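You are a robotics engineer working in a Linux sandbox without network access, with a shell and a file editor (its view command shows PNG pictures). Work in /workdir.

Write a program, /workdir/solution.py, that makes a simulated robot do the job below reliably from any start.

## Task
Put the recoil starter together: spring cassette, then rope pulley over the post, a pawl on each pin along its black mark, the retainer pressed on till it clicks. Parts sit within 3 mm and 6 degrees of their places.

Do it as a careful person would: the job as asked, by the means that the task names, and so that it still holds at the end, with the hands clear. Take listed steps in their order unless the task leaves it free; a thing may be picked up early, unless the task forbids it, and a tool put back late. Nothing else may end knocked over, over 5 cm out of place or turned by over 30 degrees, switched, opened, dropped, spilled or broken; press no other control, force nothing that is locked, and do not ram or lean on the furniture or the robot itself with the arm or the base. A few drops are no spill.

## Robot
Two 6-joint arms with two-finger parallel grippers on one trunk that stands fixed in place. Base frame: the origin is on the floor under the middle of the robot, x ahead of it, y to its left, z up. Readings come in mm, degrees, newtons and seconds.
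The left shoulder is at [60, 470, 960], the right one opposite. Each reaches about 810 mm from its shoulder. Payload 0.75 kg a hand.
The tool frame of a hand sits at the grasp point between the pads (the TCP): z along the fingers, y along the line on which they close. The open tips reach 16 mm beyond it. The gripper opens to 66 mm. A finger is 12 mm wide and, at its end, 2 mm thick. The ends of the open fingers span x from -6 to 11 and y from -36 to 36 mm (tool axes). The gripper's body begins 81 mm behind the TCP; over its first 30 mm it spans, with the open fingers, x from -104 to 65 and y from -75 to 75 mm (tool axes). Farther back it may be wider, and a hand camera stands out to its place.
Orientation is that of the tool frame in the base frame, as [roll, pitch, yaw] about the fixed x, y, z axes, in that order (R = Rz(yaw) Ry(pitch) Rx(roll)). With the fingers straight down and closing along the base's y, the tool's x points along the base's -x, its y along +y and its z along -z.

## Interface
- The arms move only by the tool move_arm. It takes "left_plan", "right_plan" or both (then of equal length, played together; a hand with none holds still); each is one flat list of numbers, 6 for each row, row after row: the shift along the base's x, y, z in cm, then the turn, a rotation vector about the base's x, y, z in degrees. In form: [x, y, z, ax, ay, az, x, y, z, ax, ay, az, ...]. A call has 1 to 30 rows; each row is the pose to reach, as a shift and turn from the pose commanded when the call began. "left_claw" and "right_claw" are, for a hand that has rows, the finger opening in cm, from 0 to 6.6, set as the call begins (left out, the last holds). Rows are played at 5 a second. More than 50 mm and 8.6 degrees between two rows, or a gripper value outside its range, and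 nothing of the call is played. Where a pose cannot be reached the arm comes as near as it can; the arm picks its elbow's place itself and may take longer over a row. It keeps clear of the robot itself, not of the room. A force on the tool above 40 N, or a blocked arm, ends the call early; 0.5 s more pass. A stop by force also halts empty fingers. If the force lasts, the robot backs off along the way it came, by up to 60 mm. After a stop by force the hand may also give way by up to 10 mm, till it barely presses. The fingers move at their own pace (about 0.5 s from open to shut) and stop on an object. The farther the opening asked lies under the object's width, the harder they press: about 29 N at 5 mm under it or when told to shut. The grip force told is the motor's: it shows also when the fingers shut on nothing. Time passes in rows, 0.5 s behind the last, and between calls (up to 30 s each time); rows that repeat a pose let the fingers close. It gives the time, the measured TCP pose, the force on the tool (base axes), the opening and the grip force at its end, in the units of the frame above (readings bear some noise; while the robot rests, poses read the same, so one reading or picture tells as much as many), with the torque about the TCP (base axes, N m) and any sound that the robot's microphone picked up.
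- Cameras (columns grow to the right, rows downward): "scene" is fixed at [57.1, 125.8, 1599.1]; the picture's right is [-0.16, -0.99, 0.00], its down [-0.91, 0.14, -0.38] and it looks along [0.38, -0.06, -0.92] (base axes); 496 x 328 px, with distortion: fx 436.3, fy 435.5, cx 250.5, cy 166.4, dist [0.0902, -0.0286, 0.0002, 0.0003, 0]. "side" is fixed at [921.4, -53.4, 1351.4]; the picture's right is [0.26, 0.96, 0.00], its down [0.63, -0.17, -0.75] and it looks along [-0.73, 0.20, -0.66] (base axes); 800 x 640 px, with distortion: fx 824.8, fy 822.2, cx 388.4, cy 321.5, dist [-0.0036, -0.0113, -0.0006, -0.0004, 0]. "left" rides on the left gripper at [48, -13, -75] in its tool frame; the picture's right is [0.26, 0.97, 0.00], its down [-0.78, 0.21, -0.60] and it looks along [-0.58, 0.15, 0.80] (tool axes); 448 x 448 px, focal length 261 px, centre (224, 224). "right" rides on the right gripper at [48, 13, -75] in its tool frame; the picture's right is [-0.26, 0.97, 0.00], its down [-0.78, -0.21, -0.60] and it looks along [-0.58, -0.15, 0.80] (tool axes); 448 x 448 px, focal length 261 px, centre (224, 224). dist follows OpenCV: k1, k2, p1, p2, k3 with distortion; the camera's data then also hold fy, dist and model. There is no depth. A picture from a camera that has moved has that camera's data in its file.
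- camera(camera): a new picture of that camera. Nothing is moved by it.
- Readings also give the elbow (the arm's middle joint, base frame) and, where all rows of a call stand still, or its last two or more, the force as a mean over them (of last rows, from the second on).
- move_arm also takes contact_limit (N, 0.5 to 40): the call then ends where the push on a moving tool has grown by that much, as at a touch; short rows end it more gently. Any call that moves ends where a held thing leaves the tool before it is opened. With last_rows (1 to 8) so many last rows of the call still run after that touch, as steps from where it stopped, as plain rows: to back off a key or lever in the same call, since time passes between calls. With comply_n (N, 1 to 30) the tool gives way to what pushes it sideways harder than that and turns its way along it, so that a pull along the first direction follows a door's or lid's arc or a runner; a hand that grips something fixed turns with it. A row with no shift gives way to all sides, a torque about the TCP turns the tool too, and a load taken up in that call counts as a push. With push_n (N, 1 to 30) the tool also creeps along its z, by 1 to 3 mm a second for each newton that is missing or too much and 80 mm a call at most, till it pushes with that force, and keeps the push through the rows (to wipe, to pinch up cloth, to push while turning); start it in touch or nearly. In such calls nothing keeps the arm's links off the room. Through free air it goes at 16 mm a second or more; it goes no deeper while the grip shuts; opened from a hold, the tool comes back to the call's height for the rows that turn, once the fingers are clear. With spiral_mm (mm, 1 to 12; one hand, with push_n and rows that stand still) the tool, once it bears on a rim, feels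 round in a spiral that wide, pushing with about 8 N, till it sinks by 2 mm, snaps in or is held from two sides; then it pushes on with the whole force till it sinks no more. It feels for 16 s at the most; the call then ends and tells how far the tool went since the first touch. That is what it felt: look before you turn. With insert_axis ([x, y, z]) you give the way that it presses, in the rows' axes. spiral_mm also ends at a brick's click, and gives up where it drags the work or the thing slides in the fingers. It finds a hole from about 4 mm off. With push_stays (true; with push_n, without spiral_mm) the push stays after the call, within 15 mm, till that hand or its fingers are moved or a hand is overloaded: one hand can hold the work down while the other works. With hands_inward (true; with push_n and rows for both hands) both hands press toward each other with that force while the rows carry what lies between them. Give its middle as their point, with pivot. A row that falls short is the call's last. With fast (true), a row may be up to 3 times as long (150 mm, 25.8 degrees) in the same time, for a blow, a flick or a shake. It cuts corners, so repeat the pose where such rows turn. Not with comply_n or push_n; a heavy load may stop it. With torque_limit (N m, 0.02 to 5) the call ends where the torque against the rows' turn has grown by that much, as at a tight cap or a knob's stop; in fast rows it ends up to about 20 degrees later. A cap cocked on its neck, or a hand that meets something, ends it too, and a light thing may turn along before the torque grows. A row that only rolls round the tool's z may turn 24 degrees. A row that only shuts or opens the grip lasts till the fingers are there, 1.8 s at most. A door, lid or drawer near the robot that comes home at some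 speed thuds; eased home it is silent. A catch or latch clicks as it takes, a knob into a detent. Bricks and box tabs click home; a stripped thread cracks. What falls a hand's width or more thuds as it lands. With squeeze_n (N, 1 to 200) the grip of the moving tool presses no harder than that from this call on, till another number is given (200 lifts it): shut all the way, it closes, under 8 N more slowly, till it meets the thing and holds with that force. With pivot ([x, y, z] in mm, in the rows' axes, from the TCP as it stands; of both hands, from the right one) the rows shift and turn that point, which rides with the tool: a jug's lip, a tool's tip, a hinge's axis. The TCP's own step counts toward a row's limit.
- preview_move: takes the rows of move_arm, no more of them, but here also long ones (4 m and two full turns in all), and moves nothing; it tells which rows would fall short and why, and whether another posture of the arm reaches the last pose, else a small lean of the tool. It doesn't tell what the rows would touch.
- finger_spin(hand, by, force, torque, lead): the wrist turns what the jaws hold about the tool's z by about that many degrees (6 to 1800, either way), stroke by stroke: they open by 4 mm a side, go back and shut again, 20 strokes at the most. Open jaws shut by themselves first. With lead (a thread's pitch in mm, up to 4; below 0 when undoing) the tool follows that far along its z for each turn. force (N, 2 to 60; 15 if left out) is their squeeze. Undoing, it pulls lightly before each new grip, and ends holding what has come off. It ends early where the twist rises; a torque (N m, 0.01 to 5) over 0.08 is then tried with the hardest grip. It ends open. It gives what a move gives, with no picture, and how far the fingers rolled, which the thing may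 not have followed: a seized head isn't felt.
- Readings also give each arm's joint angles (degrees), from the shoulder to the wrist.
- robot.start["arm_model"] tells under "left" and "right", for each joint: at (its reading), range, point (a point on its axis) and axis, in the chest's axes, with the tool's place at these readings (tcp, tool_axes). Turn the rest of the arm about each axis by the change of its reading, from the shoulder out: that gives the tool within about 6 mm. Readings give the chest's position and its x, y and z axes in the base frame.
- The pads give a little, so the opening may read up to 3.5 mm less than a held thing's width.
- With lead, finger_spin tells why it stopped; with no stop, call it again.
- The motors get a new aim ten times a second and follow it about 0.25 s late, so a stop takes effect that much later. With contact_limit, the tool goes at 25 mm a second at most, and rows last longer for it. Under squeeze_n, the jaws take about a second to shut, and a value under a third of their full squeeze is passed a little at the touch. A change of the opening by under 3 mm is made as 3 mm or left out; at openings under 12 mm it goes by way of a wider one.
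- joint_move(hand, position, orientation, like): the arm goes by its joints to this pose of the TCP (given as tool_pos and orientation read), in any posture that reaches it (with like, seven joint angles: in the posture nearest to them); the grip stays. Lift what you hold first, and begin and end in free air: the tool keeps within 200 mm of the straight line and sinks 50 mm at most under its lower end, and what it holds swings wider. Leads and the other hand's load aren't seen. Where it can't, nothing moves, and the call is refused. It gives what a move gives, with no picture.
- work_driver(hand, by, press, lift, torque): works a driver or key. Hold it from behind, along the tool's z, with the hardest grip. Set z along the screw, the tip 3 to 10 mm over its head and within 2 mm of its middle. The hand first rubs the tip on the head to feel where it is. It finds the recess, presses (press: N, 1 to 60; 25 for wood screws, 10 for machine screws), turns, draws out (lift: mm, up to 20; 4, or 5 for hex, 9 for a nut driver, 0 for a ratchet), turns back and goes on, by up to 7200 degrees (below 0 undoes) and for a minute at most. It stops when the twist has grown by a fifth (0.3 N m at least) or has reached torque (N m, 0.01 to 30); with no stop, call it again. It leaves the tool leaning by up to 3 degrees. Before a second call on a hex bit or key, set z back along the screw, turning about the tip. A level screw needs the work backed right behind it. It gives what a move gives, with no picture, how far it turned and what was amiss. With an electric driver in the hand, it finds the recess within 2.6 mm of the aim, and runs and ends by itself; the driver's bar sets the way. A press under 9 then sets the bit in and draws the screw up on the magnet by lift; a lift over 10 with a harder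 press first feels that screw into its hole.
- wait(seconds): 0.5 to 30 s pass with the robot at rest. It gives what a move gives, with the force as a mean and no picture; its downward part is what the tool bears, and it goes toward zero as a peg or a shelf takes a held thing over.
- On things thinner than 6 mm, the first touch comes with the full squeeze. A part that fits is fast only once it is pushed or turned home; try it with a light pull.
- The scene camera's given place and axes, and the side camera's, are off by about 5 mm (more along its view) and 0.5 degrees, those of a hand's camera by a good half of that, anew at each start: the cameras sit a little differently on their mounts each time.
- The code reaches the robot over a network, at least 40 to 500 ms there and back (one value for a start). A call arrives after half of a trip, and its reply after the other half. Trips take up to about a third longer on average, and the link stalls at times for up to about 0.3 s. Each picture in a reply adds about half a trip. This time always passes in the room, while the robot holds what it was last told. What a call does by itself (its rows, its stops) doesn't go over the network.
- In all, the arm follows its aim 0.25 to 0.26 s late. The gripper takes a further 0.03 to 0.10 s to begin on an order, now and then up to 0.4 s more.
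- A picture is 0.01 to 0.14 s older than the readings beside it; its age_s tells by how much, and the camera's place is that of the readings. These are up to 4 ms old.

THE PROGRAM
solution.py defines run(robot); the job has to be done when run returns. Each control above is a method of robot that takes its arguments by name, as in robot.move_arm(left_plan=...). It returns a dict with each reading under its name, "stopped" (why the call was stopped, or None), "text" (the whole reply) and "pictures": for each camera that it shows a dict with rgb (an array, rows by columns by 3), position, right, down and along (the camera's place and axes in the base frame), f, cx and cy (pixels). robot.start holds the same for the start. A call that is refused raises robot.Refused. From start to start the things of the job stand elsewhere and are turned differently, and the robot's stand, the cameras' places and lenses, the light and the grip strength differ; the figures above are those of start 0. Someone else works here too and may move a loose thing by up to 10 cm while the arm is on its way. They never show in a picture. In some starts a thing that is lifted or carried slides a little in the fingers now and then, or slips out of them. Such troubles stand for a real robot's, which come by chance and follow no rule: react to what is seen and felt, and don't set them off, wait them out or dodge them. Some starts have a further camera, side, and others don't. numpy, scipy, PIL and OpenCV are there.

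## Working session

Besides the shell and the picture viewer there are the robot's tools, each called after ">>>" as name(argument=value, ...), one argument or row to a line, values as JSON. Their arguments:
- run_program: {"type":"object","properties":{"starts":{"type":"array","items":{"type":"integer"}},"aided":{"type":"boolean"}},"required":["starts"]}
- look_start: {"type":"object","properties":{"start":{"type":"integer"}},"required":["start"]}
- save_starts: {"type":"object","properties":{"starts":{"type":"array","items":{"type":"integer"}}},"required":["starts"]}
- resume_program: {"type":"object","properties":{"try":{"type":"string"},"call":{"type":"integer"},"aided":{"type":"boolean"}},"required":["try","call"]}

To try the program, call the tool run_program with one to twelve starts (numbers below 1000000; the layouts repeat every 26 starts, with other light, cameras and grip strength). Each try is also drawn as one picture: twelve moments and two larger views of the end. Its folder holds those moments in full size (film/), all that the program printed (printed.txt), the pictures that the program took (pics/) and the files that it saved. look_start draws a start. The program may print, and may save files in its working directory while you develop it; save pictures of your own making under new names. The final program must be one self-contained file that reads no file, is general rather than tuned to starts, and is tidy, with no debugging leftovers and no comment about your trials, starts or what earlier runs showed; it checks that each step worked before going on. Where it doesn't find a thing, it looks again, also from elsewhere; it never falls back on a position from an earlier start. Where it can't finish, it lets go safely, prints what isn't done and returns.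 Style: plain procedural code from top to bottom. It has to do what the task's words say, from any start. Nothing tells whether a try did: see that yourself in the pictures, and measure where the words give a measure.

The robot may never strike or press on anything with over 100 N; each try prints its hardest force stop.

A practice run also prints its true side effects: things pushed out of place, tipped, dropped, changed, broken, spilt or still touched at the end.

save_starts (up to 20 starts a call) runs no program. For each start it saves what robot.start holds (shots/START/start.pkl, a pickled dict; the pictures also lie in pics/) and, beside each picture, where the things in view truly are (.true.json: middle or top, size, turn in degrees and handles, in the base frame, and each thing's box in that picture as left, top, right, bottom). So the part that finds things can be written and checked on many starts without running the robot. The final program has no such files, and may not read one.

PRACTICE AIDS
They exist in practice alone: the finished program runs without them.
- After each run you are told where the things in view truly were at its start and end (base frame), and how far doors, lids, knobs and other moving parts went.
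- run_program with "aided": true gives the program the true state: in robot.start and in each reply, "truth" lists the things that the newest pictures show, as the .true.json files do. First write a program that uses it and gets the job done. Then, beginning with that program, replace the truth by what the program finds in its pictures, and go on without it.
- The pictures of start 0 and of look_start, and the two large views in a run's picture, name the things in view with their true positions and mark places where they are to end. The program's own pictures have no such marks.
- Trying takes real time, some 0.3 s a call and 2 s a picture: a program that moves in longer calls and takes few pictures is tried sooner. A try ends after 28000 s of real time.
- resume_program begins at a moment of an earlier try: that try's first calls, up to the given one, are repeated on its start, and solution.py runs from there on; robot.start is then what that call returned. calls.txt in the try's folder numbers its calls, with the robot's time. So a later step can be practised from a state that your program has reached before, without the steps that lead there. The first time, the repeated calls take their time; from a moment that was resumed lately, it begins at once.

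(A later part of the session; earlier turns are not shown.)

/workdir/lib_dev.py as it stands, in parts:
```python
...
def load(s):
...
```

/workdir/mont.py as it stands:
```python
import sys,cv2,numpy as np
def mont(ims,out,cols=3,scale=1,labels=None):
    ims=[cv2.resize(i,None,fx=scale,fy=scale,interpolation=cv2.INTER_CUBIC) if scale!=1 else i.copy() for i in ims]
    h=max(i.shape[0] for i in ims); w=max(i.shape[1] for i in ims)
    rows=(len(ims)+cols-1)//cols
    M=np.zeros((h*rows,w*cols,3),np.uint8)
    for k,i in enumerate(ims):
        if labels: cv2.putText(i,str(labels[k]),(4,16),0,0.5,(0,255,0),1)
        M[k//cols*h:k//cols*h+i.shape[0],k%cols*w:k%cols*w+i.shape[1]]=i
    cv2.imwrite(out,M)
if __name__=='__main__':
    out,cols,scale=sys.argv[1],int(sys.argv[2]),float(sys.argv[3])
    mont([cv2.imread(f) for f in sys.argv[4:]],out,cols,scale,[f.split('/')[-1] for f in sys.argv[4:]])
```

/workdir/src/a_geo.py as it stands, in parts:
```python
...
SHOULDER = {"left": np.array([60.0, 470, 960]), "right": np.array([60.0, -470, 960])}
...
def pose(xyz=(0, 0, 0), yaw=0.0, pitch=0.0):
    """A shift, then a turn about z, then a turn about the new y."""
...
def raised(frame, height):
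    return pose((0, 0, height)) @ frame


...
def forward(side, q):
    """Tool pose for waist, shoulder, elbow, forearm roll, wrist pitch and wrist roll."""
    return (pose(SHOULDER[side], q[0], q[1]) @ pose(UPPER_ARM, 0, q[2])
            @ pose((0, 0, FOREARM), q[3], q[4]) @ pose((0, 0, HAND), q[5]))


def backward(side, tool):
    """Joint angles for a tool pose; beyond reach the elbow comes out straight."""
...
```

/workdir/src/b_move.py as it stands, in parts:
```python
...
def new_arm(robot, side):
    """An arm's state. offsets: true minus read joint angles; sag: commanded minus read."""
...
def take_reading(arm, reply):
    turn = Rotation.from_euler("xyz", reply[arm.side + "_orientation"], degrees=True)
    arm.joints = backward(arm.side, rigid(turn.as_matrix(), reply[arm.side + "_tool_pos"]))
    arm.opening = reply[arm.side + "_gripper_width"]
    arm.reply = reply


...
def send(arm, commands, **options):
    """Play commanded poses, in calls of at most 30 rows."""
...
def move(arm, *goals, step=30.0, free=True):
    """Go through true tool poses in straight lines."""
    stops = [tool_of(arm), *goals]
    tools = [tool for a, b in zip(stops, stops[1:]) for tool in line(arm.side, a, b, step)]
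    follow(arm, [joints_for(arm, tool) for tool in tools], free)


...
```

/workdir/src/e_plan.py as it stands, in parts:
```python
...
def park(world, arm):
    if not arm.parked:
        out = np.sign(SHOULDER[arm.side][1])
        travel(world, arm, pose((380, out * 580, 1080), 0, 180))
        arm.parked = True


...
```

```bash
cd /workdir && head -n 170 runs/008_start9/printed.txt | cut -c1-190
```

```text
mount 0.68 [ 47.9  -11.99 -74.23]
mount 1.0 [ 51.32  11.61 -77.29]
housing q 0.87
view 1 [ 0.   -0.02 -0.02 -1.99 -0.85  0.37] [475.56 138.59 708.91] -47.45 worst 0.04
housing q 0.92
view 2 [-0.    0.22  0.04 -2.15 -0.97  2.39] [474.67 134.46 706.7 ] -49.45 worst 1.15
housing q 0.89
view 3 [-0.   -0.02  0.43 -2.05 -1.33  1.35] [475.75 135.9  706.61] -48.6 worst 1.66
housing q 0.9
view 4 [-0.   -0.07  0.41 -2.05 -1.27  1.15] [475.8  135.98 707.14] -48.45 worst 1.66
seen cassette 0.63 [ 4.72 -2.18 -1.71 -0.54  0.01  0.  ]
plan cassette 0.11 20 0
seen cassette 0.49 [-2.36  0.43 -1.82 -0.08  0.08  0.  ]
above      t 58.9 err(rad,lat,z) [-0.32 -0.2  15.18] rot [-0.2   0.04 -0.25] F [ 0.41 -0.69  2.4 ] lead [-0.3   0.7   0.35  0.2  -0.12 -0.18] w 66.0
settled    t 58.9 err(rad,lat,z) [-0.32 -0.2  15.18] rot [-0.2   0.04 -0.25] F [ 0.41 -0.69  2.4 ] lead [-0.3   0.7   0.35  0.2  -0.12 -0.18] w 66.0
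down       t 60.6 err(rad,lat,z) [-1.23  0.26  0.53] rot [-0.15  0.04 -0.21] F [-6.23  0.8   3.1 ] lead [-0.3   0.7  -0.35  0.2  -0.12 -0.18] w 66.0
settled    t 60.6 err(rad,lat,z) [-1.23  0.26  0.53] rot [-0.15  0.04 -0.21] F [-6.23  0.8   3.1 ] lead [-0.3   0.7  -0.35  0.2  -0.12 -0.18] w 66.0
shut       t 63.2 err(rad,lat,z) [0.28 0.53 0.33] rot [ 0.1  -0.29 -0.31] F [-5.69  0.04  4.4 ] lead [-0.21  0.64 -0.27 -0.18  0.19  0.09] w 54.4
33.1
lift       t 64.7 err(rad,lat,z) [ 0.12  0.49 14.57] rot [ 0.07  0.07 -0.06] F [ 4.91 -0.27 -5.7 ] lead [-0.01 -0.7   0.35  0.04  0.12  0.22] w 54.4
held 0.73 [-2.03 -1.59  0.16 -3.52  1.61 -0.  ]
 held 0.93 [-0.29  0.22  1.21  2.73 -0.9  -0.  ]
 target 0.89 [-3.09 -0.09 -0.82  0.05  0.18  0.04]
hover      t 71.0 err(rad,lat,z) [-1.99 -0.15 57.48] rot [-0.02  0.13  0.66] F [-4.   0.5  2.2] lead [ 0.01  0.7   0.35 -0.2  -0.12  0.18] w 54.4
 held 0.99 [ 0.    0.04 -0.08  0.23  0.07 -0.  ]
 target 0.95 [ 1.57  0.56  0.32  0.06 -0.1  -0.08]
down       t 72.5 err(rad,lat,z) [ 1.59 -1.52 57.18] rot [-0.05 -0.42 -0.17] F [-5.07 -0.24  1.7 ] lead [ 0.3   0.7  -0.35 -0.2   0.12  0.18] w 54.4
 fine      t 73.3 err(rad,lat,z) [ 1.27  0.2  57.23] rot [ 0.47 -0.3  -0.28] F [ 3.85  0.8  -1.4 ] lead [ 0.03 -0.02  0.05  0.2   0.12 -0.18] w 54.4
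 fine      t 74.2 err(rad,lat,z) [-2.02 -0.61 57.18] rot [0.19 0.57 0.1 ] F [-6.64 -0.22  0.1 ] lead [-0.03 -0.   -0.01 -0.2   0.12 -0.18] w 54.4
 fine      t 75.0 err(rad,lat,z) [-0.51  1.32 57.33] rot [ 0.63  0.09 -0.09] F [-7.47  0.02  1.3 ] lead [-0.03  0.07 -0.11  0.2  -0.12 -0.01] w 54.4
 fine      t 75.9 err(rad,lat,z) [ 1.94 -0.15 57.65] rot [ 0.24 -0.46  0.03] F [-0.64 -0.64 -0.6 ] lead [ 0.   -0.05  0.17 -0.2  -0.12  0.18] w 54.4
 fine      t 76.7 err(rad,lat,z) [ 0.13 -0.33 55.76] rot [0.32 0.04 0.02] F [-6.7  -0.14  1.4 ] lead [ 0.05  0.7  -0.01 -0.09  0.12  0.18] w 54.4
down       t 78.0 err(rad,lat,z) [ 0.17 -0.31 53.9 ] rot [-0.11 -0.2  -0.06] F [ 2.05 -0.15  2.9 ] lead [ 0.3   0.7   0.35 -0.2  -0.12  0.18] w 54.4
 held 0.92 [ 0.01  0.02 -0.02  0.09 -0.02 -0.  ]
 target 0.95 [ 0.05 -0.05  0.1   0.06 -0.13  0.1 ]
entry      t 78.0 err(rad,lat,z) [ 0.15 -0.24 53.78] rot [-0.05 -0.27 -0.16] F [ 2.05 -0.15  2.9 ] lead [ 0.3   0.7   0.35 -0.2  -0.12  0.18] w 54.4
z 51.0     t 79.2 err(rad,lat,z) [-0.09 -0.17 50.49] rot [ 0.04  0.33 -0.18] F [-11.2   -0.92   1.3 ] lead [ 0.04  0.7  -0.35  0.2  -0.12 -0.18] w 54.4
z 45.0     t 80.3 err(rad,lat,z) [ 0.36 -0.11 45.3 ] rot [-0.01 -0.06  0.16] F [0.23 0.83 1.  ] lead [ 0.01  0.7   0.41 -0.19 -0.12 -0.02] w 54.4
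z 39.0     t 81.4 err(rad,lat,z) [-0.82 -0.12 39.81] rot [-0.02 -0.26  0.1 ] F [2.97 0.46 1.8 ] lead [ 0.    1.14 -0.36  0.02  0.41  0.27] w 54.4
z 33.0     t 82.4 err(rad,lat,z) [-1.58 -0.22 34.03] rot [-0.02  0.35  0.09] F [-10.95  -0.59   2.3 ] lead [ 0.01  0.86 -0.46  0.03 -0.52  0.27] w 54.4
z 27.0     t 83.4 err(rad,lat,z) [-0.32 -0.36 28.43] rot [0.04 0.04 0.11] F [-4.98 -0.03  1.7 ] lead [ 0.05  0.89 -0.43 -0.05 -0.27  0.37] w 54.4
z 21.0     t 84.5 err(rad,lat,z) [-1.49 -0.29 20.36] rot [-0.    0.35  0.13] F [-11.15   0.14   2.1 ] lead [ 0.33  0.66 -0.41 -0.2  -0.37  0.34] w 54.4
z 15.0     t 85.5 err(rad,lat,z) [ 0.02 -0.4  14.77] rot [-0.05 -0.05  0.16] F [-4.43 -0.87  0.9 ] lead [ 0.02  0.7  -0.41  0.06 -0.02  0.33] w 54.4
z 9.0      t 86.5 err(rad,lat,z) [ 0.39 -0.3   9.57] rot [ 0.04 -0.16  0.18] F [-7.47  0.67  3.4 ] lead [ 0.05  0.81 -0.44  0.15  0.03  0.44] w 54.4
z 3.0      t 87.5 err(rad,lat,z) [ 0.68 -0.07  5.08] rot [ 0.02 -0.36  0.1 ] F [-6.51 -0.36  2.4 ] lead [ 0.32  1.08 -0.67 -0.23  0.18  0.31] w 54.4
z -3.0     t 88.6 err(rad,lat,z) [0.92 0.01 1.38] rot [ 0.02 -0.46  0.12] F [-10.09   0.1    5.9 ] lead [ 0.    1.38 -0.79 -0.02  0.1   0.31] w 54.4
open       t 91.0 err(rad,lat,z) [ 0.12 -0.09  1.39] rot [-0.04 -0.15  0.11] F [-3.95 -0.35  0.4 ] lead [-0.01  1.31 -0.64  0.04 -0.29  0.26] w 65.6
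after 0.8 [ 2.9   1.89 -2.87 -2.81  4.13 -0.  ]
   truth starter housing [486.0, 148.0, 729.0] -47.0 0 [702.0, 757.0]
   truth spring cassette [479.0, 141.0, 711.0] -69.0 0 [706.0, 716.0]
seen pulley 0.93 [-0.03 -4.61  1.15 -0.09 -0.11 -1.31]
plan pulley 0.01 340 0
seen pulley 0.95 [-1.04  0.73  0.43 -0.01 -0.2  -0.01]
above      t 104.5 err(rad,lat,z) [ 1.19 -0.07 17.22] rot [ 0.11 -0.11 -0.25] F [ 1.39 -1.31  2.5 ] lead [ 0.3   0.7   0.35  0.2  -0.12 -0.18] w 65.6
settled    t 104.5 err(rad,lat,z) [ 1.19 -0.07 17.22] rot [ 0.11 -0.11 -0.25] F [ 1.39 -1.31  2.5 ] lead [ 0.3   0.7   0.35  0.2  -0.12 -0.18] w 65.6
down       t 106.3 err(rad,lat,z) [-0.23 -1.07 -0.67] rot [-0.21  0.08 -0.19] F [0.57 0.1  2.4 ] lead [ 0.3   0.7   0.35 -0.2  -0.12 -0.18] w 65.6
settled    t 106.3 err(rad,lat,z) [-0.23 -1.07 -0.67] rot [-0.21  0.08 -0.19] F [0.57 0.1  2.4 ] lead [ 0.3   0.7   0.35 -0.2  -0.12 -0.18] w 65.6
shut       t 109.0 err(rad,lat,z) [-0.19 -0.91 -0.86] rot [-0.21 -0.02 -0.19] F [ 1.34 -1.09  5.9 ] lead [ 0.28  0.71  0.27 -0.21  0.05 -0.19] w 52.0
33.1
lift       t 110.4 err(rad,lat,z) [ 0.06 -0.58 15.16] rot [-0.16 -0.42 -0.23] F [ 6.38 -0.04 -5.7 ] lead [-0.02 -0.7   0.35 -0.08  0.12 -0.  ] w 52.0
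held 0.84 [-0.27 -0.5   0.82 -0.2   0.03 -0.04]
 held 0.86 [-0.04  0.01  0.03  0.03  0.02  0.02]
 target 0.0 [ 1.33 -1.33  0.    0.    0.    0.  ]
hover      t 116.2 err(rad,lat,z) [ 0.87 -0.89 50.37] rot [-0.23 -0.27  0.19] F [1.9 0.5 2.2] lead [-0.3   0.7   0.35 -0.2  -0.12  0.09] w 52.0
 held 0.84 [-0.04 -0.01  0.02 -0.02  0.05 -0.02]
 target 0.95 [ 1.65  0.57 -0.17  0.05 -0.17  0.6 ]
down       t 117.8 err(rad,lat,z) [-1.84  0.3  44.22] rot [ 0.22  0.32 -0.13] F [-12.25   0.54   1.3 ] lead [ 0.06  0.7  -0.35  0.2   0.01 -0.18] w 52.0
 fine      t 118.7 err(rad,lat,z) [-0.66 -0.93 45.25] rot [-0.11  0.18  0.27] F [-3.23 -0.29 -4.  ] lead [-0.01 -0.7   0.28 -0.2  -0.12 -0.18] w 52.0
 fine      t 119.5 err(rad,lat,z) [ 2.8   1.02 46.01] rot [ 0.37 -0.7   0.08] F [-1.72  0.54 -1.9 ] lead [-0.    0.09 -0.01  0.2  -0.12  0.18] w 52.0
 fine      t 120.3 err(rad,lat,z) [ 0.56 -0.63 46.34] rot [-0.04 -0.05 -0.13] F [ 1.87  0.22 -2.  ] lead [ 0.   -0.05  0.16 -0.2   0.12  0.18] w 52.0
 fine      t 121.2 err(rad,lat,z) [-0.95  0.25 47.41] rot [ 0.23  0.42 -0.26] F [-7.55  0.6  -1.8 ] lead [ 0.02  0.02  0.17  0.2   0.12 -0.18] w 52.0
 fine      t 122.0 err(rad,lat,z) [ 0.71  0.19 47.42] rot [ 0.15 -0.06  0.36] F [-5.87  0.92 -3.  ] lead [-0.03  0.05 -0.09 -0.2  -0.12 -0.18] w 52.0
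 fine      t 123.0 err(rad,lat,z) [ 2.   -1.17 47.25] rot [-0.09 -0.33  0.27] F [-5.14 -0.16  1.1 ] lead [ 0.05  0.7   0.08 -0.2   0.25  0.18] w 52.0
 fine      t 123.9 err(rad,lat,z) [ 0.44  0.52 47.11] rot [ 0.28  0.1  -0.35] F [ 1.65  0.18 -1.6 ] lead [-0.02 -0.05  0.06  0.2   0.12  0.18] w 52.0
 fine      t 124.7 err(rad,lat,z) [ 0.29  0.51 47.21] rot [0.28 0.12 0.05] F [-4.83  0.73 -1.8 ] lead [-0.    0.03 -0.03 -0.2   0.12 -0.18] w 52.0
down       t 126.0 err(rad,lat,z) [ 1.08 -0.99 45.15] rot [-0.04 -0.04  0.07] F [ 1.55 -0.81  2.2 ] lead [ 0.3   0.7   0.35 -0.2  -0.12  0.18] w 52.0
 fine      t 126.8 err(rad,lat,z) [ 0.8   0.54 43.61] rot [ 0.36 -0.1  -0.13] F [2.53 0.37 1.3 ] lead [ 0.01  0.7  -0.26  0.2   0.12 -0.01] w 52.0
 fine      t 127.7 err(rad,lat,z) [-1.24 -0.73 43.64] rot [ 0.02  0.35 -0.03] F [ 1.61 -0.24 -0.6 ] lead [-0.01  0.05 -0.09 -0.2   0.12 -0.18] w 52.0
 fine      t 128.5 err(rad,lat,z) [ 0.28  0.81 43.41] rot [ 0.37  0.   -0.03] F [ 5.65 -0.32  0.  ] lead [-0.01 -0.04  0.04  0.2  -0.12 -0.18] w 52.0
 fine      t 129.3 err(rad,lat,z) [-1.25 -0.46 42.04] rot [0.11 0.24 0.08] F [ 8.19 -0.59 -2.1 ] lead [ 0.02 -0.02 -0.26 -0.2   0.12  0.18] w 52.0
 fine      t 130.1 err(rad,lat,z) [-1.24 -0.49 42.05] rot [ 0.01  0.25 -0.12] F [ 6.53 -0.13 -3.8 ] lead [-0.04 -0.7   0.01  0.2  -0.12 -0.27] w 52.0
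 fine      t 131.0 err(rad,lat,z) [ 0.06  1.04 42.31] rot [ 0.46 -0.11 -0.12] F [11.59 -0.03 -4.5 ] lead [ 0.03 -0.7  -0.06  0.2  -0.12 -0.18] w 52.0
 fine      t 131.8 err(rad,lat,z) [-1.23 -0.32 42.54] rot [0.11 0.24 0.08] F [-0.89  0.95 -0.9 ] lead [-0.01 -0.01  0.07 -0.2  -0.42  0.03] w 52.0
 fine      t 132.7 err(rad,lat,z) [-0.5  -0.45 42.54] rot [ 0.08  0.04 -0.02] F [ 6.21  0.9  -0.9 ] lead [ 0.    0.02 -0.03  0.2  -0.12 -0.1 ] w 52.0
 held 0.86 [ 0.02  0.01 -0.01  0.02 -0.03 -0.06]
 target 0.93 [-0.1  -0.15 -0.1   0.08 -0.15  0.04]
entry      t 132.7 err(rad,lat,z) [-0.35 -0.31 42.63] rot [ 0.1   0.02 -0.12] F [ 6.21  0.9  -0.9 ] lead [ 0.    0.02 -0.03  0.2  -0.12 -0.1 ] w 52.0
z 41.0     t 133.9 err(rad,lat,z) [-0.43 -1.65 41.86] rot [-0.19  0.07 -0.01] F [-8.85 -0.33  1.1 ] lead [ 0.3   0.7  -0.35 -0.2  -0.12 -0.  ] w 52.0
z 35.0     t 135.0 err(rad,lat,z) [ 0.03  0.76 34.94] rot [ 0.22 -0.   -0.3 ] F [ 0.25 -0.31  1.7 ] lead [ 0.31  0.69  0.36 -0.04 -0.11 -0.18] w 52.0
z 29.0     t 136.0 err(rad,lat,z) [-0.08  0.8  30.75] rot [ 0.21 -0.1  -0.18] F [ 0.06 -0.72  3.1 ] lead [ 0.01  0.97  0.18 -0.44 -0.13 -0.25] w 52.0
z 23.0     t 137.1 err(rad,lat,z) [ 1.04 -0.7  25.49] rot [-0.11 -0.35 -0.24] F [-2.33  0.18  2.2 ] lead [ 0.03  1.03 -0.48 -0.07  0.03 -0.45] w 52.0
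z 17.0     t 138.1 err(rad,lat,z) [ 2.94  0.76 20.47] rot [ 0.23 -0.81 -0.32] F [1.44 0.13 2.9 ] lead [ 0.02  1.12 -0.45 -0.06  0.37 -0.36] w 52.0
z 11.0     t 139.1 err(rad,lat,z) [ 0.12 -0.12 11.3 ] rot [ 0.05 -0.07 -0.2 ] F [-4.17  0.24  1.3 ] lead [ 0.03  0.77 -0.42 -0.26 -0.05 -0.32] w 52.0
z 5.0      t 140.2 err(rad,lat,z) [ 2.06 -0.08  6.61] rot [ 0.09 -0.58 -0.27] F [-2.95  0.32  2.4 ] lead [ 0.05  0.93 -0.46 -0.3   0.34 -0.36] w 52.0
z -1.0     t 141.2 err(rad,lat,z) [0.77 0.03 1.13] rot [ 0.04 -0.27 -0.26] F [-5.36 -0.2   2.8 ] lead [ 0.32  1.   -0.49 -0.25 -0.   -0.41] w 52.0
open       t 143.2 err(rad,lat,z) [0.44 0.06 1.12] rot [ 0.05 -0.17 -0.27] F [-1.05  0.18 -0.1 ] lead [ 0.32  0.99 -0.47 -0.26 -0.12 -0.4 ] w 66.0
after 0.88 [ 1.18 -0.18  0.79 -0.01 -0.1  -0.35]
   truth starter housing [488.0, 147.0, 729.0] -46.0 0 [702.0, 757.0]
   truth rope pulley [480.0, 140.0, 732.0] -27.0 0 [716.0, 748.0]
seen pawl 0.83 [ 4.26 -3.37 -0.11 -0.08 -0.03 -1.11]
plan pawl 0.32 90 0
seen pawl 0.9 [-0.06 -1.44  0.48 -0.42 -0.08 -0.81]
above      t 158.9 err(rad,lat,z) [-0.97 -0.9  16.26] rot [0.16 0.05 0.14] F [-7.64 -0.38  2.4 ] lead [ 0.3   0.7  -0.35 -0.2  -0.12  0.18] w 46.0
settled    t 160.6 err(rad,lat,z) [ 0.74 -0.37 16.54] rot [ 0.33 -0.28 -0.45] F [-1.28 -0.63 -1.5 ] lead [ 0.05  0.01  0.02  0.2   0.12 -0.18] w 46.0
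down       t 162.4 err(rad,lat,z) [-0.78  0.95 -0.79] rot [ 0.08  0.22 -0.11] F [-7.84 -1.86  3.2 ] lead [ 0.3   0.7  -0.35 -0.2  -0.12 -0.12] w 46.0
settled    t 162.4 err(rad,lat,z) [-0.78  0.95 -0.79] rot [ 0.08  0.22 -0.11] F [-7.84 -1.86  3.2 ] lead [ 0.3   0.7  -0.35 -0.2  -0.12 -0.12] w 46.0
shut       t 165.1 err(rad,lat,z) [ 0.04  1.25 -0.78] rot [ 0.07 -0.01 -0.01] F [-5.28  0.18  3.8 ] lead [ 0.26  0.7  -0.36 -0.19  0.1  -0.06] w 25.6
33.5
lift       t 166.5 err(rad,lat,z) [ 1.19  1.   13.19] rot [-0.01 -0.09  0.05] F [ 9.81 -0.01 -5.7 ] lead [-0.01 -0.7   0.35  0.11  0.12 -0.02] w 25.6
held 0.83 [-1.3  -1.48  2.02 -1.28 -0.43  0.2 ]
 held 0.77 [-0.06  0.23 -0.21  1.6   0.31 -0.98]
 target 0.95 [-0.87 -1.42  0.41  0.13 -0.17  0.12]
hover      t 172.8 err(rad,lat,z) [-3.52 -0.6  15.13] rot [-0.02  0.75 -0.14] F [-4.89  0.08  1.4 ] lead [ 0.3   0.7   0.35 -0.2  -0.12  0.18] w 25.6
 held 0.86 [-0.29  0.51 -0.45  1.84  0.98  0.62]
 target 0.86 [ 0.36  0.28  0.03  0.14 -0.14 -0.2 ]
down       t 174.9 err(rad,lat,z) [ 1.51 -0.32 14.57] rot [-0.07 -0.26  0.48] F [-11.12  -1.71   1.5 ] lead [ 0.3   0.7  -0.35 -0.2   0.12  0.18] w 25.6
 fine      t 175.8 err(rad,lat,z) [ 0.84 -0.13 14.58] rot [-0.04 -0.07 -0.44] F [ 3.69 -0.09 -0.9 ] lead [ 0.01 -0.01  0.02  0.2   0.12  0.18] w 25.6
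 fine      t 176.6 err(rad,lat,z) [-1.22 -0.31 15.21] rot [-0.02  0.38 -0.46] F [-3.53 -1.21 -1.  ] lead [ 0.03  0.13 -0.15  0.2   0.12 -0.18] w 25.6
 fine      t 177.4 err(rad,lat,z) [ 0.8   1.2  14.88] rot [ 0.39 -0.06  0.35] F [ 0.6  -0.42 -1.6 ] lead [-0.02 -0.1   0.15  0.2  -0.12 -0.18] w 25.6
 fine      t 178.3 err(rad,lat,z) [-0.31 -0.58 15.11] rot [-0.17  0.22  0.15] F [-3.5  -0.14 -1.4 ] lead [-0.03  0.03 -0.02 -0.2   0.12  0.18] w 25.6
 fine      t 179.1 err(rad,lat,z) [ 0.57 -0.65 16.19] rot [-0.14  0.13  0.05] F [-7.01  0.21 -0.4 ] lead [ 0.03  0.01  0.22  0.2  -0.12  0.18] w 25.6
 fine      t 179.9 err(rad,lat,z) [ 2.25  0.9  16.25] rot [ 0.29 -0.34 -0.15] F [-1.14 -0.03  2.  ] lead [ 0.01  0.7  -0.03  0.2   0.47  0.18] w 25.6
 fine      t 180.8 err(rad,lat,z) [ 0.52 -0.4  12.9 ] rot [-0.13  0.13 -0.04] F [-6.42 -0.2   1.7 ] lead [-0.03  0.7  -0.02 -0.2   0.12 -0.13] w 25.6
 fine      t 181.6 err(rad,lat,z) [-0.52 -0.31 12.92] rot [-0.12  0.35 -0.05] F [-3.16 -1.03 -0.9 ] lead [-0.01  0.04 -0.08  0.2   0.12 -0.18] w 25.6
down       t 182.7 err(rad,lat,z) [ 1.4   1.31 12.37] rot [ 0.35 -0.21 -0.24] F [5.87 0.4  0.3 ] lead [ 0.01 -0.02  0.35  0.2  -0.12 -0.18] w 25.6
 fine      t 183.5 err(rad,lat,z) [-0.19 -0.71 11.91] rot [-0.17  0.22  0.07] F [-0.76 -0.49 -0.4 ] lead [ 0.   -0.07  0.02 -0.2   0.12 -0.18] w 25.6
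 fine      t 184.3 err(rad,lat,z) [ 0.17  0.44 11.8 ] rot [ 0.1   0.11 -0.24] F [1.84 0.6  0.  ] lead [-0.01  0.   -0.02  0.2   0.13  0.18] w 25.6
 fine      t 185.1 err(rad,lat,z) [-0.08 -0.89 12.01] rot [-0.17  0.23  0.26] F [-4.29  1.14 -0.4 ] lead [ 0.02 -0.02  0.08 -0.2  -0.17 -0.18] w 25.6
 fine      t 186.0 err(rad,lat,z) [-0.89  0.77 12.02] rot [0.19 0.39 0.14] F [-4.06 -0.09  0.6 ] lead [-0.03  0.04 -0.09  0.2  -0.11  0.18] w 25.6
 fine      t 186.8 err(rad,lat,z) [ 0.82 -0.52 11.59] rot [-0.08  0.03 -0.23] F [ 1.1  -1.82 -0.5 ] lead [ 0.04 -0.11  0.15 -0.2  -0.12  0.18] w 25.6
 fine      t 187.7 err(rad,lat,z) [ 0.58  0.91 11.79] rot [ 0.27 -0.03 -0.04] F [ 1.09  0.24 -0.2 ] lead [-0.02  0.11 -0.17  0.2   0.12 -0.18] w 25.6
 fine      t 188.5 err(rad,lat,z) [-1.75 -0.2  11.94] rot [-0.02  0.62  0.14] F [-2.86  0.5   0.4 ] lead [-0.   -0.02  0.03 -0.2   0.12  0.18] w 25.6
 fine      t 189.3 err(rad,lat,z) [ 1.1  -1.17 11.69] rot [-0.35 -0.09 -0.21] F [ 2.17 -1.07  0.  ] lead [-0.02 -0.04  0.07  0.36 -0.12  0.18] w 25.6
 held 0.84 [-0.15  0.15 -0.38  0.28  0.38  0.31]
 target 0.83 [ 0.01  0.2  -0.3   0.08 -0.02  0.16]
entry      t 189.3 err(rad,lat,z) [ 1.2  -1.12 11.61] rot [ 0.11 -0.2  -0.07] F [ 2.17 -1.07  0.  ] lead [-0.02 -0.04  0.07  0.36 -0.12  0.18] w 25.6
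z 9.0      t 190.6 err(rad,lat,z) [-0.27 -1.47  9.13] rot [-0.23 -0.14  0.06] F [ 2.13 -0.72  4.6 ] lead [ 0.3   0.7   0.35 -0.2  -0.12  0.18] w 25.6
z 6.0      t 191.6 err(rad,lat,z) [-0.88  0.68  4.16] rot [ 0.15  0.24 -0.06] F [-11.08  -1.26   2.9 ] lead [ 0.29  0.5  -0.35  0.03 -0.15  0.01] w 25.6
z 3.0      t 192.7 err(rad,lat,z) [-0.07 -0.44  1.26] rot [-0.21  0.07 -0.13] F [-4.82 -0.56  1.6 ] lead [-0.03  0.47  0.08  0.03 -0.05 -0.27] w 25.6
z 0.0      t 193.8 err(rad,lat,z) [0.64 1.13 0.24] rot [ 0.23 -0.18 -0.33] F [-4.98 -0.69  6.3 ] lead [-0.02  0.74  0.34 -0.07  0.03 -0.41] w 25.6
z -3.0     t 194.8 err(rad,lat,z) [1.04 0.98 0.25] rot [-0.04 -0.07 -0.03] F [-7.17  0.12  9.7 ] lead [-0.12  0.9   0.3  -0.17 -0.56 -0.33] w 25.6
z -6.0     t 195.8 err(rad,lat,z) [1.18 0.96 0.15] rot [-0.04 -0.07 -0.03] F [-5.31  0.85 11.8 ] lead [-0.42  1.19  0.7   0.02 -0.89 -0.31] w 25.6
open       t 198.3 err(rad,lat,z) [1.18 0.96 0.25] rot [-0.04 -0.07 -0.03] F [-2.84 -0.62  0.7 ] lead [-0.42  1.2   0.7   0.02 -0.91 -0.31] w 41.6
after 0.97 [-0.31  1.88 -1.21  0.98  0.29  0.46]
   truth starter housing [488.0, 148.0, 729.0] -46.0 0 [702.0, 757.0]
   truth starter pawl [464.0, 141.0, 743.0] 166.0 0 [739.0, 748.0]
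   truth starter pawl [563.0, -19.0, 706.0] -112.0 0 [702.0, 711.0]
seen pawl 0.84 [-3.21 -5.96  0.45 -0.06 -0.17 -1.45]
no plan pawl
seen retainer 0.86 [-3.62  0.18 -2.48  0.84 -0.23  0.  ]
plan retainer 0.01 240 0
seen retainer 0.92 [ 0.88  1.24 -2.22  0.61 -0.12  0.  ]
above      t 216.4 err(rad,lat,z) [-0.66  0.66 14.96] rot [-0.08  0.35 -0.23] F [ 2.05 -0.23  2.7 ] lead [ 0.3   0.7   0.35  0.2  -0.12 -0.18] w 41.6
settled    t 216.4 err(rad,lat,z) [-0.66  0.66 14.96] rot [-0.08  0.35 -0.23] F [ 2.05 -0.23  2.7 ] lead [ 0.3   0.7   0.35  0.2  -0.12 -0.18] w 41.6
down       t 218.1 err(rad,lat,z) [ 2.1   0.17 -0.15] rot [-0.   -0.54  0.02] F [-3.24  1.79  4.1 ] lead [-0.3   0.7  -0.35  0.2  -0.12 -0.18] w 41.6
settled    t 218.9 err(rad,lat,z) [-0.27 -0.07 -0.44] rot [-0.1   0.06  0.22] F [ 3.11 -0.44 -4.3 ] lead [-0.02 -0.06 -0.01 -0.2   0.12  0.18] w 41.6
shut       t 221.6 err(rad,lat,z) [-2.26 -1.37 -0.33] rot [-0.38  0.56  0.12] F [ 0.96 -1.01 -0.1 ] lead [ 0.02 -0.03 -0.04  0.51 -0.38 -0.53] w 20.8
33.2
lift       t 223.0 err(rad,lat,z) [-3.13 -1.22 17.06] rot [-0.38  0.66  0.07] F [ 4.62  0.63 -5.6 ] lead [-0.03 -0.7   0.35  0.2   0.12 -0.18] w 20.8
held 0.58 [-0.18 -1.66 -0.73 -2.12  0.55 -0.  ]
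 held 0.46 [ 0.26  0.07  0.07  1.59 -1.24 -0.  ]
 target 0.76 [ 1.6   0.3   0.17  0.06 -0.18  0.51]
hover      t 229.9 err(rad,lat,z) [ 0.27 -3.16 16.03] rot [-0.06 -0.24 -0.11] F [-1.84  0.05  1.4 ] lead [-0.3   0.7   0.35 -0.2  -0.12  0.16] w 20.8
 held 0.71 [-0.02 -0.   -0.41  1.59 -0.11 -0.  ]
 target 0.89 [-0.2   0.6   0.12  0.11 -0.25 -0.04]
down       t 231.8 err(rad,lat,z) [ 1.24  1.57 12.07] rot [ 0.17  0.38 -0.05] F [13.74 -0.53 -3.8 ] lead [ 0.3  -0.7   0.35  0.2  -0.12 -0.18] w 20.8
 fine      t 232.7 err(rad,lat,z) [ 1.08  0.35 15.6 ] rot [-0.17  0.13  0.17] F [13.99  0.44 -3.8 ] lead [-0.01 -0.7  -0.4  -0.2   0.12  0.18] w 20.8
 fine      t 233.5 err(rad,lat,z) [-1.8  -0.9  14.43] rot [-0.5   0.67  0.18] F [ 1.83 -0.2   1.9 ] lead [-0.    0.7  -0.35 -0.2   0.12  0.18] w 20.8
 fine      t 234.3 err(rad,lat,z) [-2.19  0.88 12.79] rot [-0.09  0.61 -0.23] F [ 5.36  0.19 -0.5 ] lead [-0.02 -0.02 -0.3   0.2  -0.12  0.18] w 20.8
 fine      t 235.2 err(rad,lat,z) [-1.33 -0.43 11.34] rot [-0.43  0.26 -0.1 ] F [ 7.84 -0.52 -0.8 ] lead [-0.   -0.03 -0.24 -0.2  -0.12 -0.18] w 20.8
```

View /workdir/runs/008_start9/film.png

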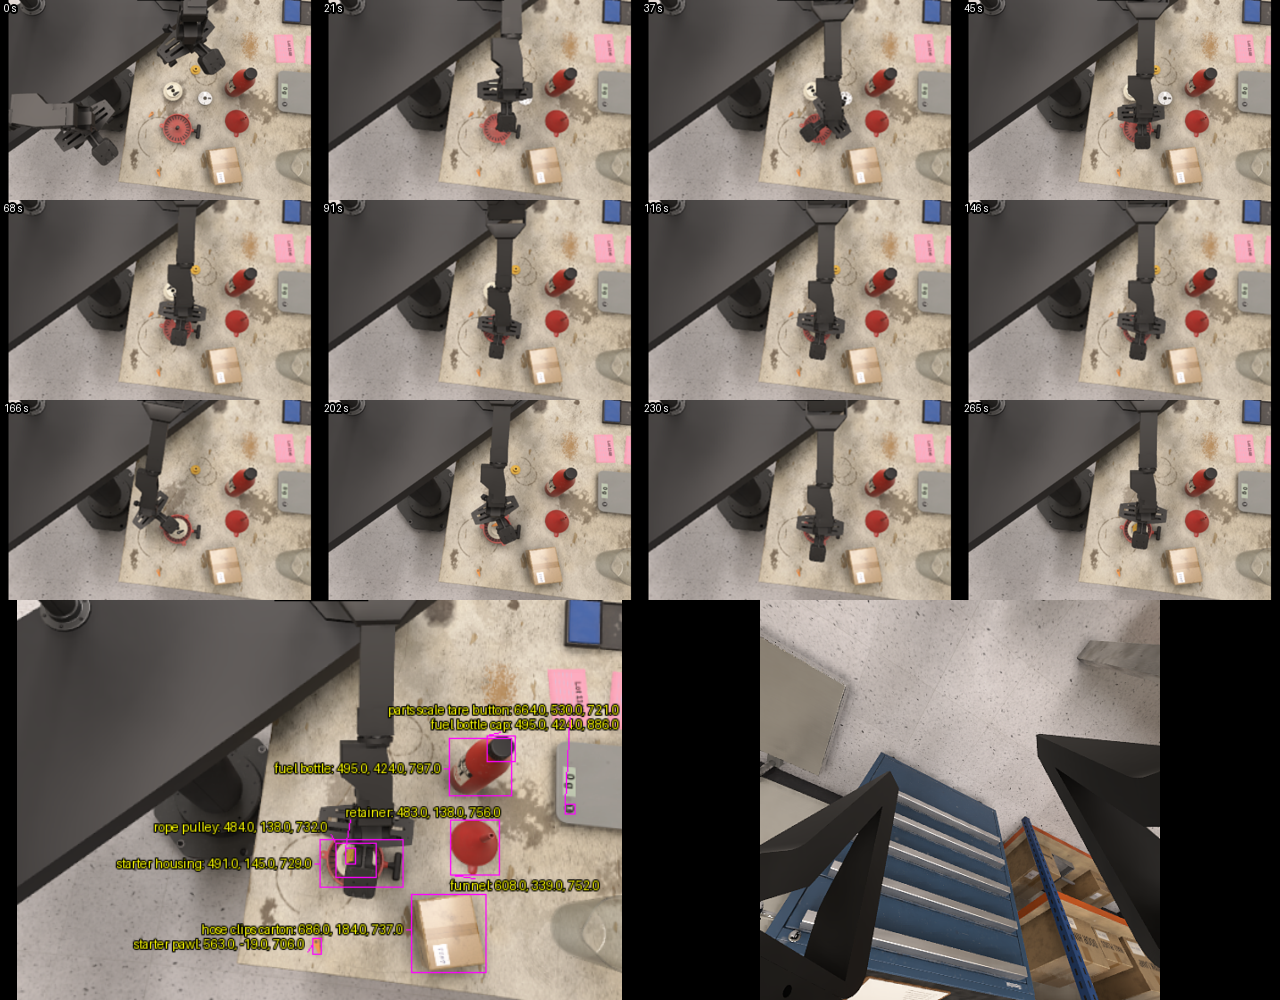

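```bash
cd /workdir && cat > vlog.py <<'EOF'
import sys,pickle,cv2,numpy as np
from mont import mont
L=pickle.load(open(f'runs/{sys.argv[1]}/log.pkl','rb'))
ims=[];lab=[]
for e in L:
    if any(e[0].startswith(k) for k in sys.argv[3:]):
        im=e[2].rgb[:,:,::-1].copy(); c,_=cv2.findContours(e[2].hidden,cv2.RETR_LIST,cv2.CHAIN_APPROX_NONE); cv2.drawContours(im,c,-1,(0,255,0),1); ims.append(im); lab.append(e[0])
mont(ims,'pics/m.png',int(sys.argv[2]),1,lab)
EOF
python3 vlog.py 008_start9 4 over_ look_ entry_ after_
```

```text
(no output)
```

View /workdir/pics/m.png

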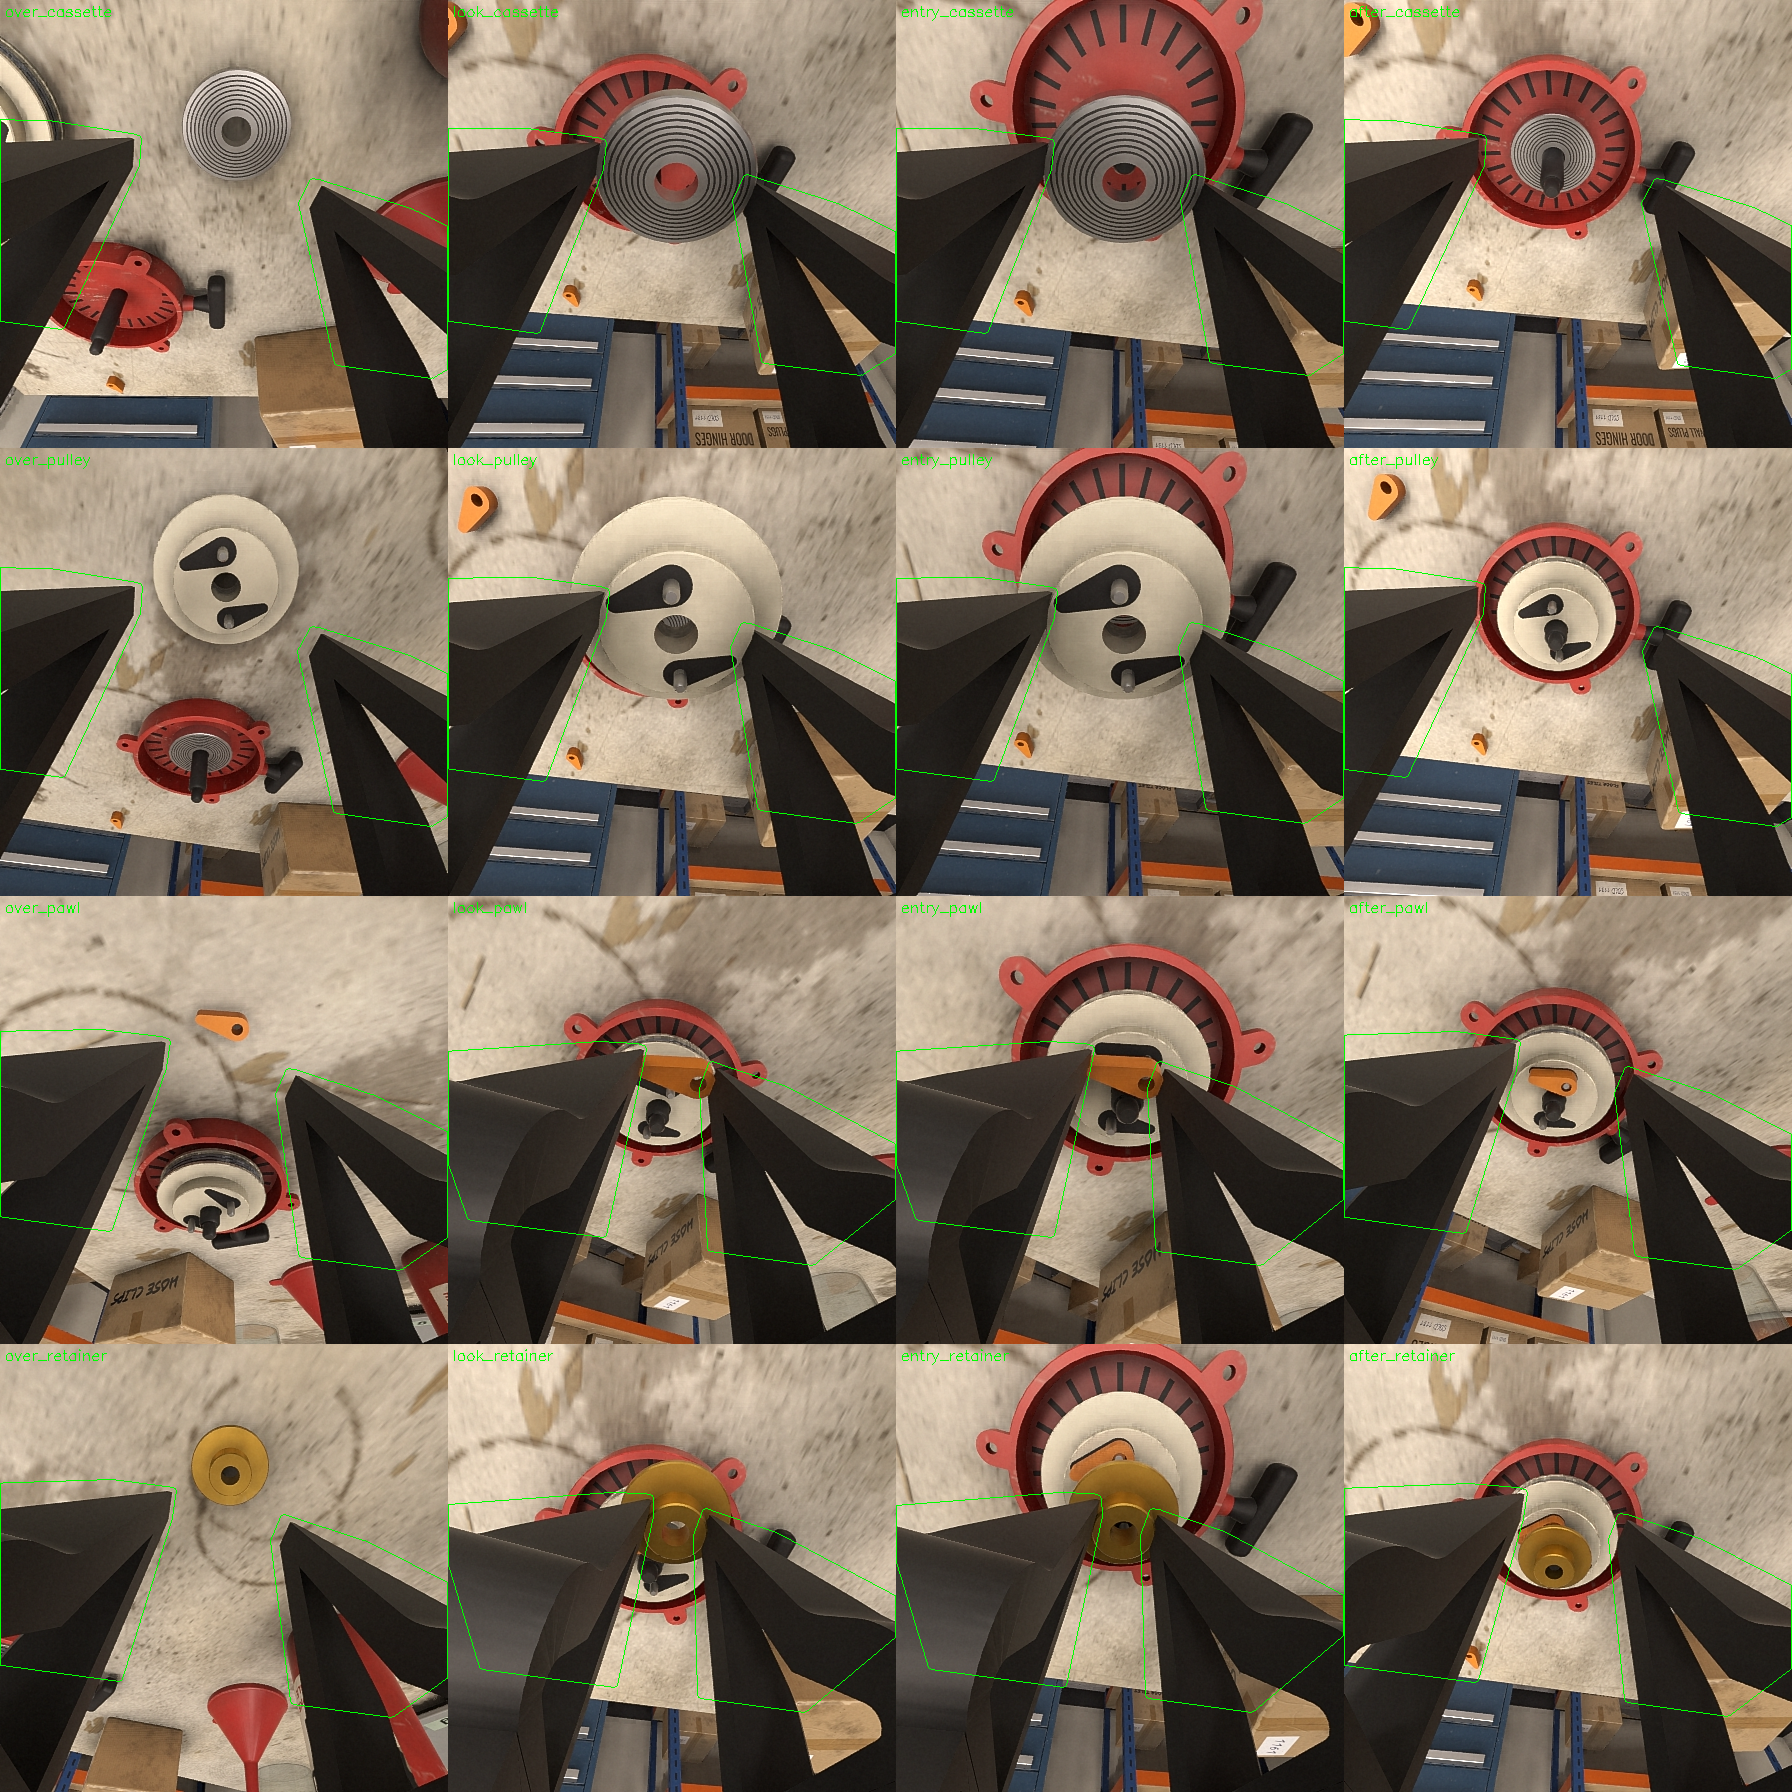

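```bash
cd /workdir/src && cat > x_exp2.py <<'EOF'
np.set_printoptions(precision=2,suppress=True,linewidth=200)
def note(*a): print(*[np.round(x,2) if isinstance(x,(float,np.floating,np.ndarray)) else x for x in a])
def run(robot):
    world=SimpleNamespace(arms=[new_arm(robot,s) for s in SHOULDER],things=[],clutter=np.zeros((0,4)))
    park(world,world.arms[1]); arm=world.arms[0]
    goal=pose((480,140,800),-38,180)
    move(arm,raised(goal,150),goal); move(arm,raised(goal,-10))
    c0=backward('left',arm.command)-np.array([0,.7,.35,0,0,0]); q0=arm.joints.copy()
    def go(tag,d,rows=1):
        send(arm,[forward('left',c0+d)]*rows); note(tag,np.array(d),'->',arm.joints-q0,' read',np.array(arm.reply['left_joint angles']),'F',np.array(arm.reply['left_force']))
    for i in range(8): go('same',np.zeros(6))
    for i in range(4): go('same3',np.zeros(6),3)
    for i in range(3):
        take_reading(arm,robot.wait(seconds=.7)); note('wait',arm.joints-q0)
    for j in (4,3):
        for v in list(np.arange(0,.81,.1))+list(np.arange(.8,-.81,-.1))+list(np.arange(-.8,.01,.1)):
            go(f'j{j}',np.eye(6)[j]*v)
EOF
cat a_geo.py b_move.py c_see.py e_plan.py x_exp2.py > ../solution.py
```

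```text
(no output)
```

>>> run_program(
  starts=[9],
  aided=true,
)

```text
start 9: the program ran to its end; ended at 88 s after 89 calls; force stops 0; side effects: none; picture: runs/009_start9/film.png
truly, at the start (base frame, mm): starter housing middle [485.0, 149.0, 729.0], turned -47.0 degrees; spring cassette middle [454.0, 307.0, 707.0], turned -83.0 degrees; rope pulley middle [351.0, 224.0, 718.0], turned -19.0 degrees; starter pawl middle [370.0, 95.0, 706.0], turned -168.0 degrees; starter pawl middle [563.0, -19.0, 706.0], turned -112.0 degrees; retainer middle [336.0, 358.0, 709.0], turned 96.0 degrees; fuel bottle cap middle [495.0, 424.0, 886.0], turned -45.0 degrees; fuel bottle middle [495.0, 424.0, 797.0], turned -45.0 degrees; funnel middle [608.0, 339.0, 752.0], turned -45.0 degrees
truly, at the end (base frame, mm): starter housing middle [485.0, 149.0, 729.0], turned -47.0 degrees; spring cassette middle [454.0, 307.0, 707.0], turned -83.0 degrees; rope pulley middle [351.0, 224.0, 718.0], turned -19.0 degrees; starter pawl middle [370.0, 95.0, 706.0], turned -168.0 degrees; starter pawl middle [563.0, -19.0, 706.0], turned -112.0 degrees; retainer middle [336.0, 358.0, 709.0], turned 96.0 degrees; hose clips carton middle [686.0, 184.0, 737.0], turned -31.0 degrees; funnel middle [608.0, 339.0, 752.0], turned -45.0 degrees; fuel bottle middle [495.0, 424.0, 797.0], turned -45.0 degrees; fuel bottle cap middle [495.0, 424.0, 886.0], turned -45.0 degrees; parts scale tare button middle [664.0, 530.0, 721.0], slid to -0.0 (shut 0.0, open 2.0); measuring jug middle [849.0, 396.0, 774.0], turned 55.0 degrees
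truly, parts that move: parts scale tare button slides from 0 (shut) to 2 (open) mm: -0 at the start, -0 to -0 on the way, -0 at the end
  -0.6 64.4  0.4] F [-1.1  0.9  0. ]
j3 [0. 0. 0. 0. 0. 0.] -> [-0.26 -0.1  -0.35  0.11  0.15 -0.2 ]  read [38.6 47.7  0.  67.  -0.5 64.6  0.4] F [-5.3  3.8  0.4]
j3 [-0.  -0.  -0.  -0.1 -0.  -0. ] -> [-0.26 -0.08 -0.41  0.11  0.19 -0.21]  read [38.6 47.7  0.  67.  -0.5 64.6  0.4] F [-5.5  3.9  0.3]
j3 [-0.  -0.  -0.  -0.2 -0.  -0. ] -> [-0.22 -0.11 -0.34 -0.33 -0.25 -0.08]  read [38.6 47.7  0.  67.  -0.2 64.2  0.3] F [ 3.8 -3.3  0.1]
j3 [-0.  -0.  -0.  -0.3 -0.  -0. ] -> [-0.22 -0.14 -0.28 -0.33 -0.28 -0.08]  read [38.6 47.7  0.  67.  -0.2 64.2  0.3] F [ 5.2 -2.8  0.8]
j3 [-0.  -0.  -0.  -0.4 -0.  -0. ] -> [-0.26 -0.13 -0.31 -0.22 -0.06 -0.17]  read [38.6 47.7  0.  67.  -0.2 64.4  0.3] F [0.  0.4 0.4]
j3 [-0.  -0.  -0.  -0.5 -0.  -0. ] -> [-0.27 -0.12 -0.33 -0.22 -0.05 -0.18]  read [38.6 47.7  0.  67.  -0.2 64.4  0.3] F [-0.8  0.4 -1.2]
j3 [-0.  -0.  -0.  -0.6 -0.  -0. ] -> [-0.24 -0.1  -0.36 -0.66  0.06 -0.05]  read [38.6 47.7  0.  67.   0.2 64.4  0.3] F [-0.6 -0.5  0.9]
j3 [-0.  -0.  -0.  -0.7 -0.  -0. ] -> [-0.24 -0.1  -0.36 -0.66  0.06 -0.15]  read [38.6 47.7  0.  67.   0.2 64.4  0.4] F [ 0.8 -0.3 -0.3]
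j3 [-0.  -0.  -0.  -0.8 -0.  -0. ] -> [-0.24 -0.1  -0.36 -0.66  0.06 -0.15]  read [38.6 47.7  0.  67.   0.2 64.4  0.4] F [ 1.   0.3 -0.1]
j3 [-0.  -0.  -0.  -0.8 -0.  -0. ] -> [-0.24 -0.1  -0.36 -0.66  0.06 -0.15]  read [38.6 47.7  0.  67.   0.2 64.4  0.4] F [ 0.1 -0.2 -0.2]
j3 [-0.  -0.  -0.  -0.7 -0.  -0. ] -> [-0.24 -0.11 -0.36 -0.66  0.07 -0.15]  read [38.6 47.7  0.  67.   0.2 64.4  0.4] F [ 0.4  0.  -0.2]
j3 [-0.  -0.  -0.  -0.6 -0.  -0. ] -> [-0.25 -0.12 -0.33 -0.66  0.05 -0.16]  read [38.6 47.7  0.  67.   0.2 64.4  0.4] F [-0.4 -1.  -0.8]
j3 [-0.  -0.  -0.  -0.5 -0.  -0. ] -> [-0.24 -0.15 -0.27 -0.66  0.02 -0.16]  read [38.6 47.7  0.  67.   0.2 64.5  0.4] F [ 0.2 -0.7 -1.2]
j3 [-0.  -0.  -0.  -0.4 -0.  -0. ] -> [-0.24 -0.12 -0.34 -0.66 -0.14 -0.16]  read [38.6 47.7  0.  67.   0.2 64.2  0.4] F [ 3.9 -2.9  0.4]
j3 [-0.  -0.  -0.  -0.3 -0.  -0. ] -> [-0.24 -0.11 -0.34 -0.66 -0.15 -0.16]  read [38.6 47.7  0.  67.   0.2 64.2  0.4] F [ 3.4 -3.6 -0.6]
j3 [-0.  -0.  -0.  -0.2 -0.  -0. ] -> [-0.26 -0.15 -0.34 -0.22  0.09 -0.16]  read [38.6 47.7  0.  67.  -0.3 64.4  0.4] F [-0.3  0.4 -0.3]
j3 [-0.  -0.  -0.  -0.1 -0.  -0. ] -> [-0.25 -0.13 -0.37 -0.22  0.1  -0.16]  read [38.6 47.7  0.  67.  -0.3 64.4  0.4] F [-0.6  0.3 -0.8]
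j3 [-0. -0. -0. -0. -0. -0.] -> [-0.28 -0.18 -0.26 -0.1  -0.05 -0.24]  read [38.6 47.7  0.  67.  -0.3 64.4  0.4] F [ 1.9 -3.3 -0.4]
```

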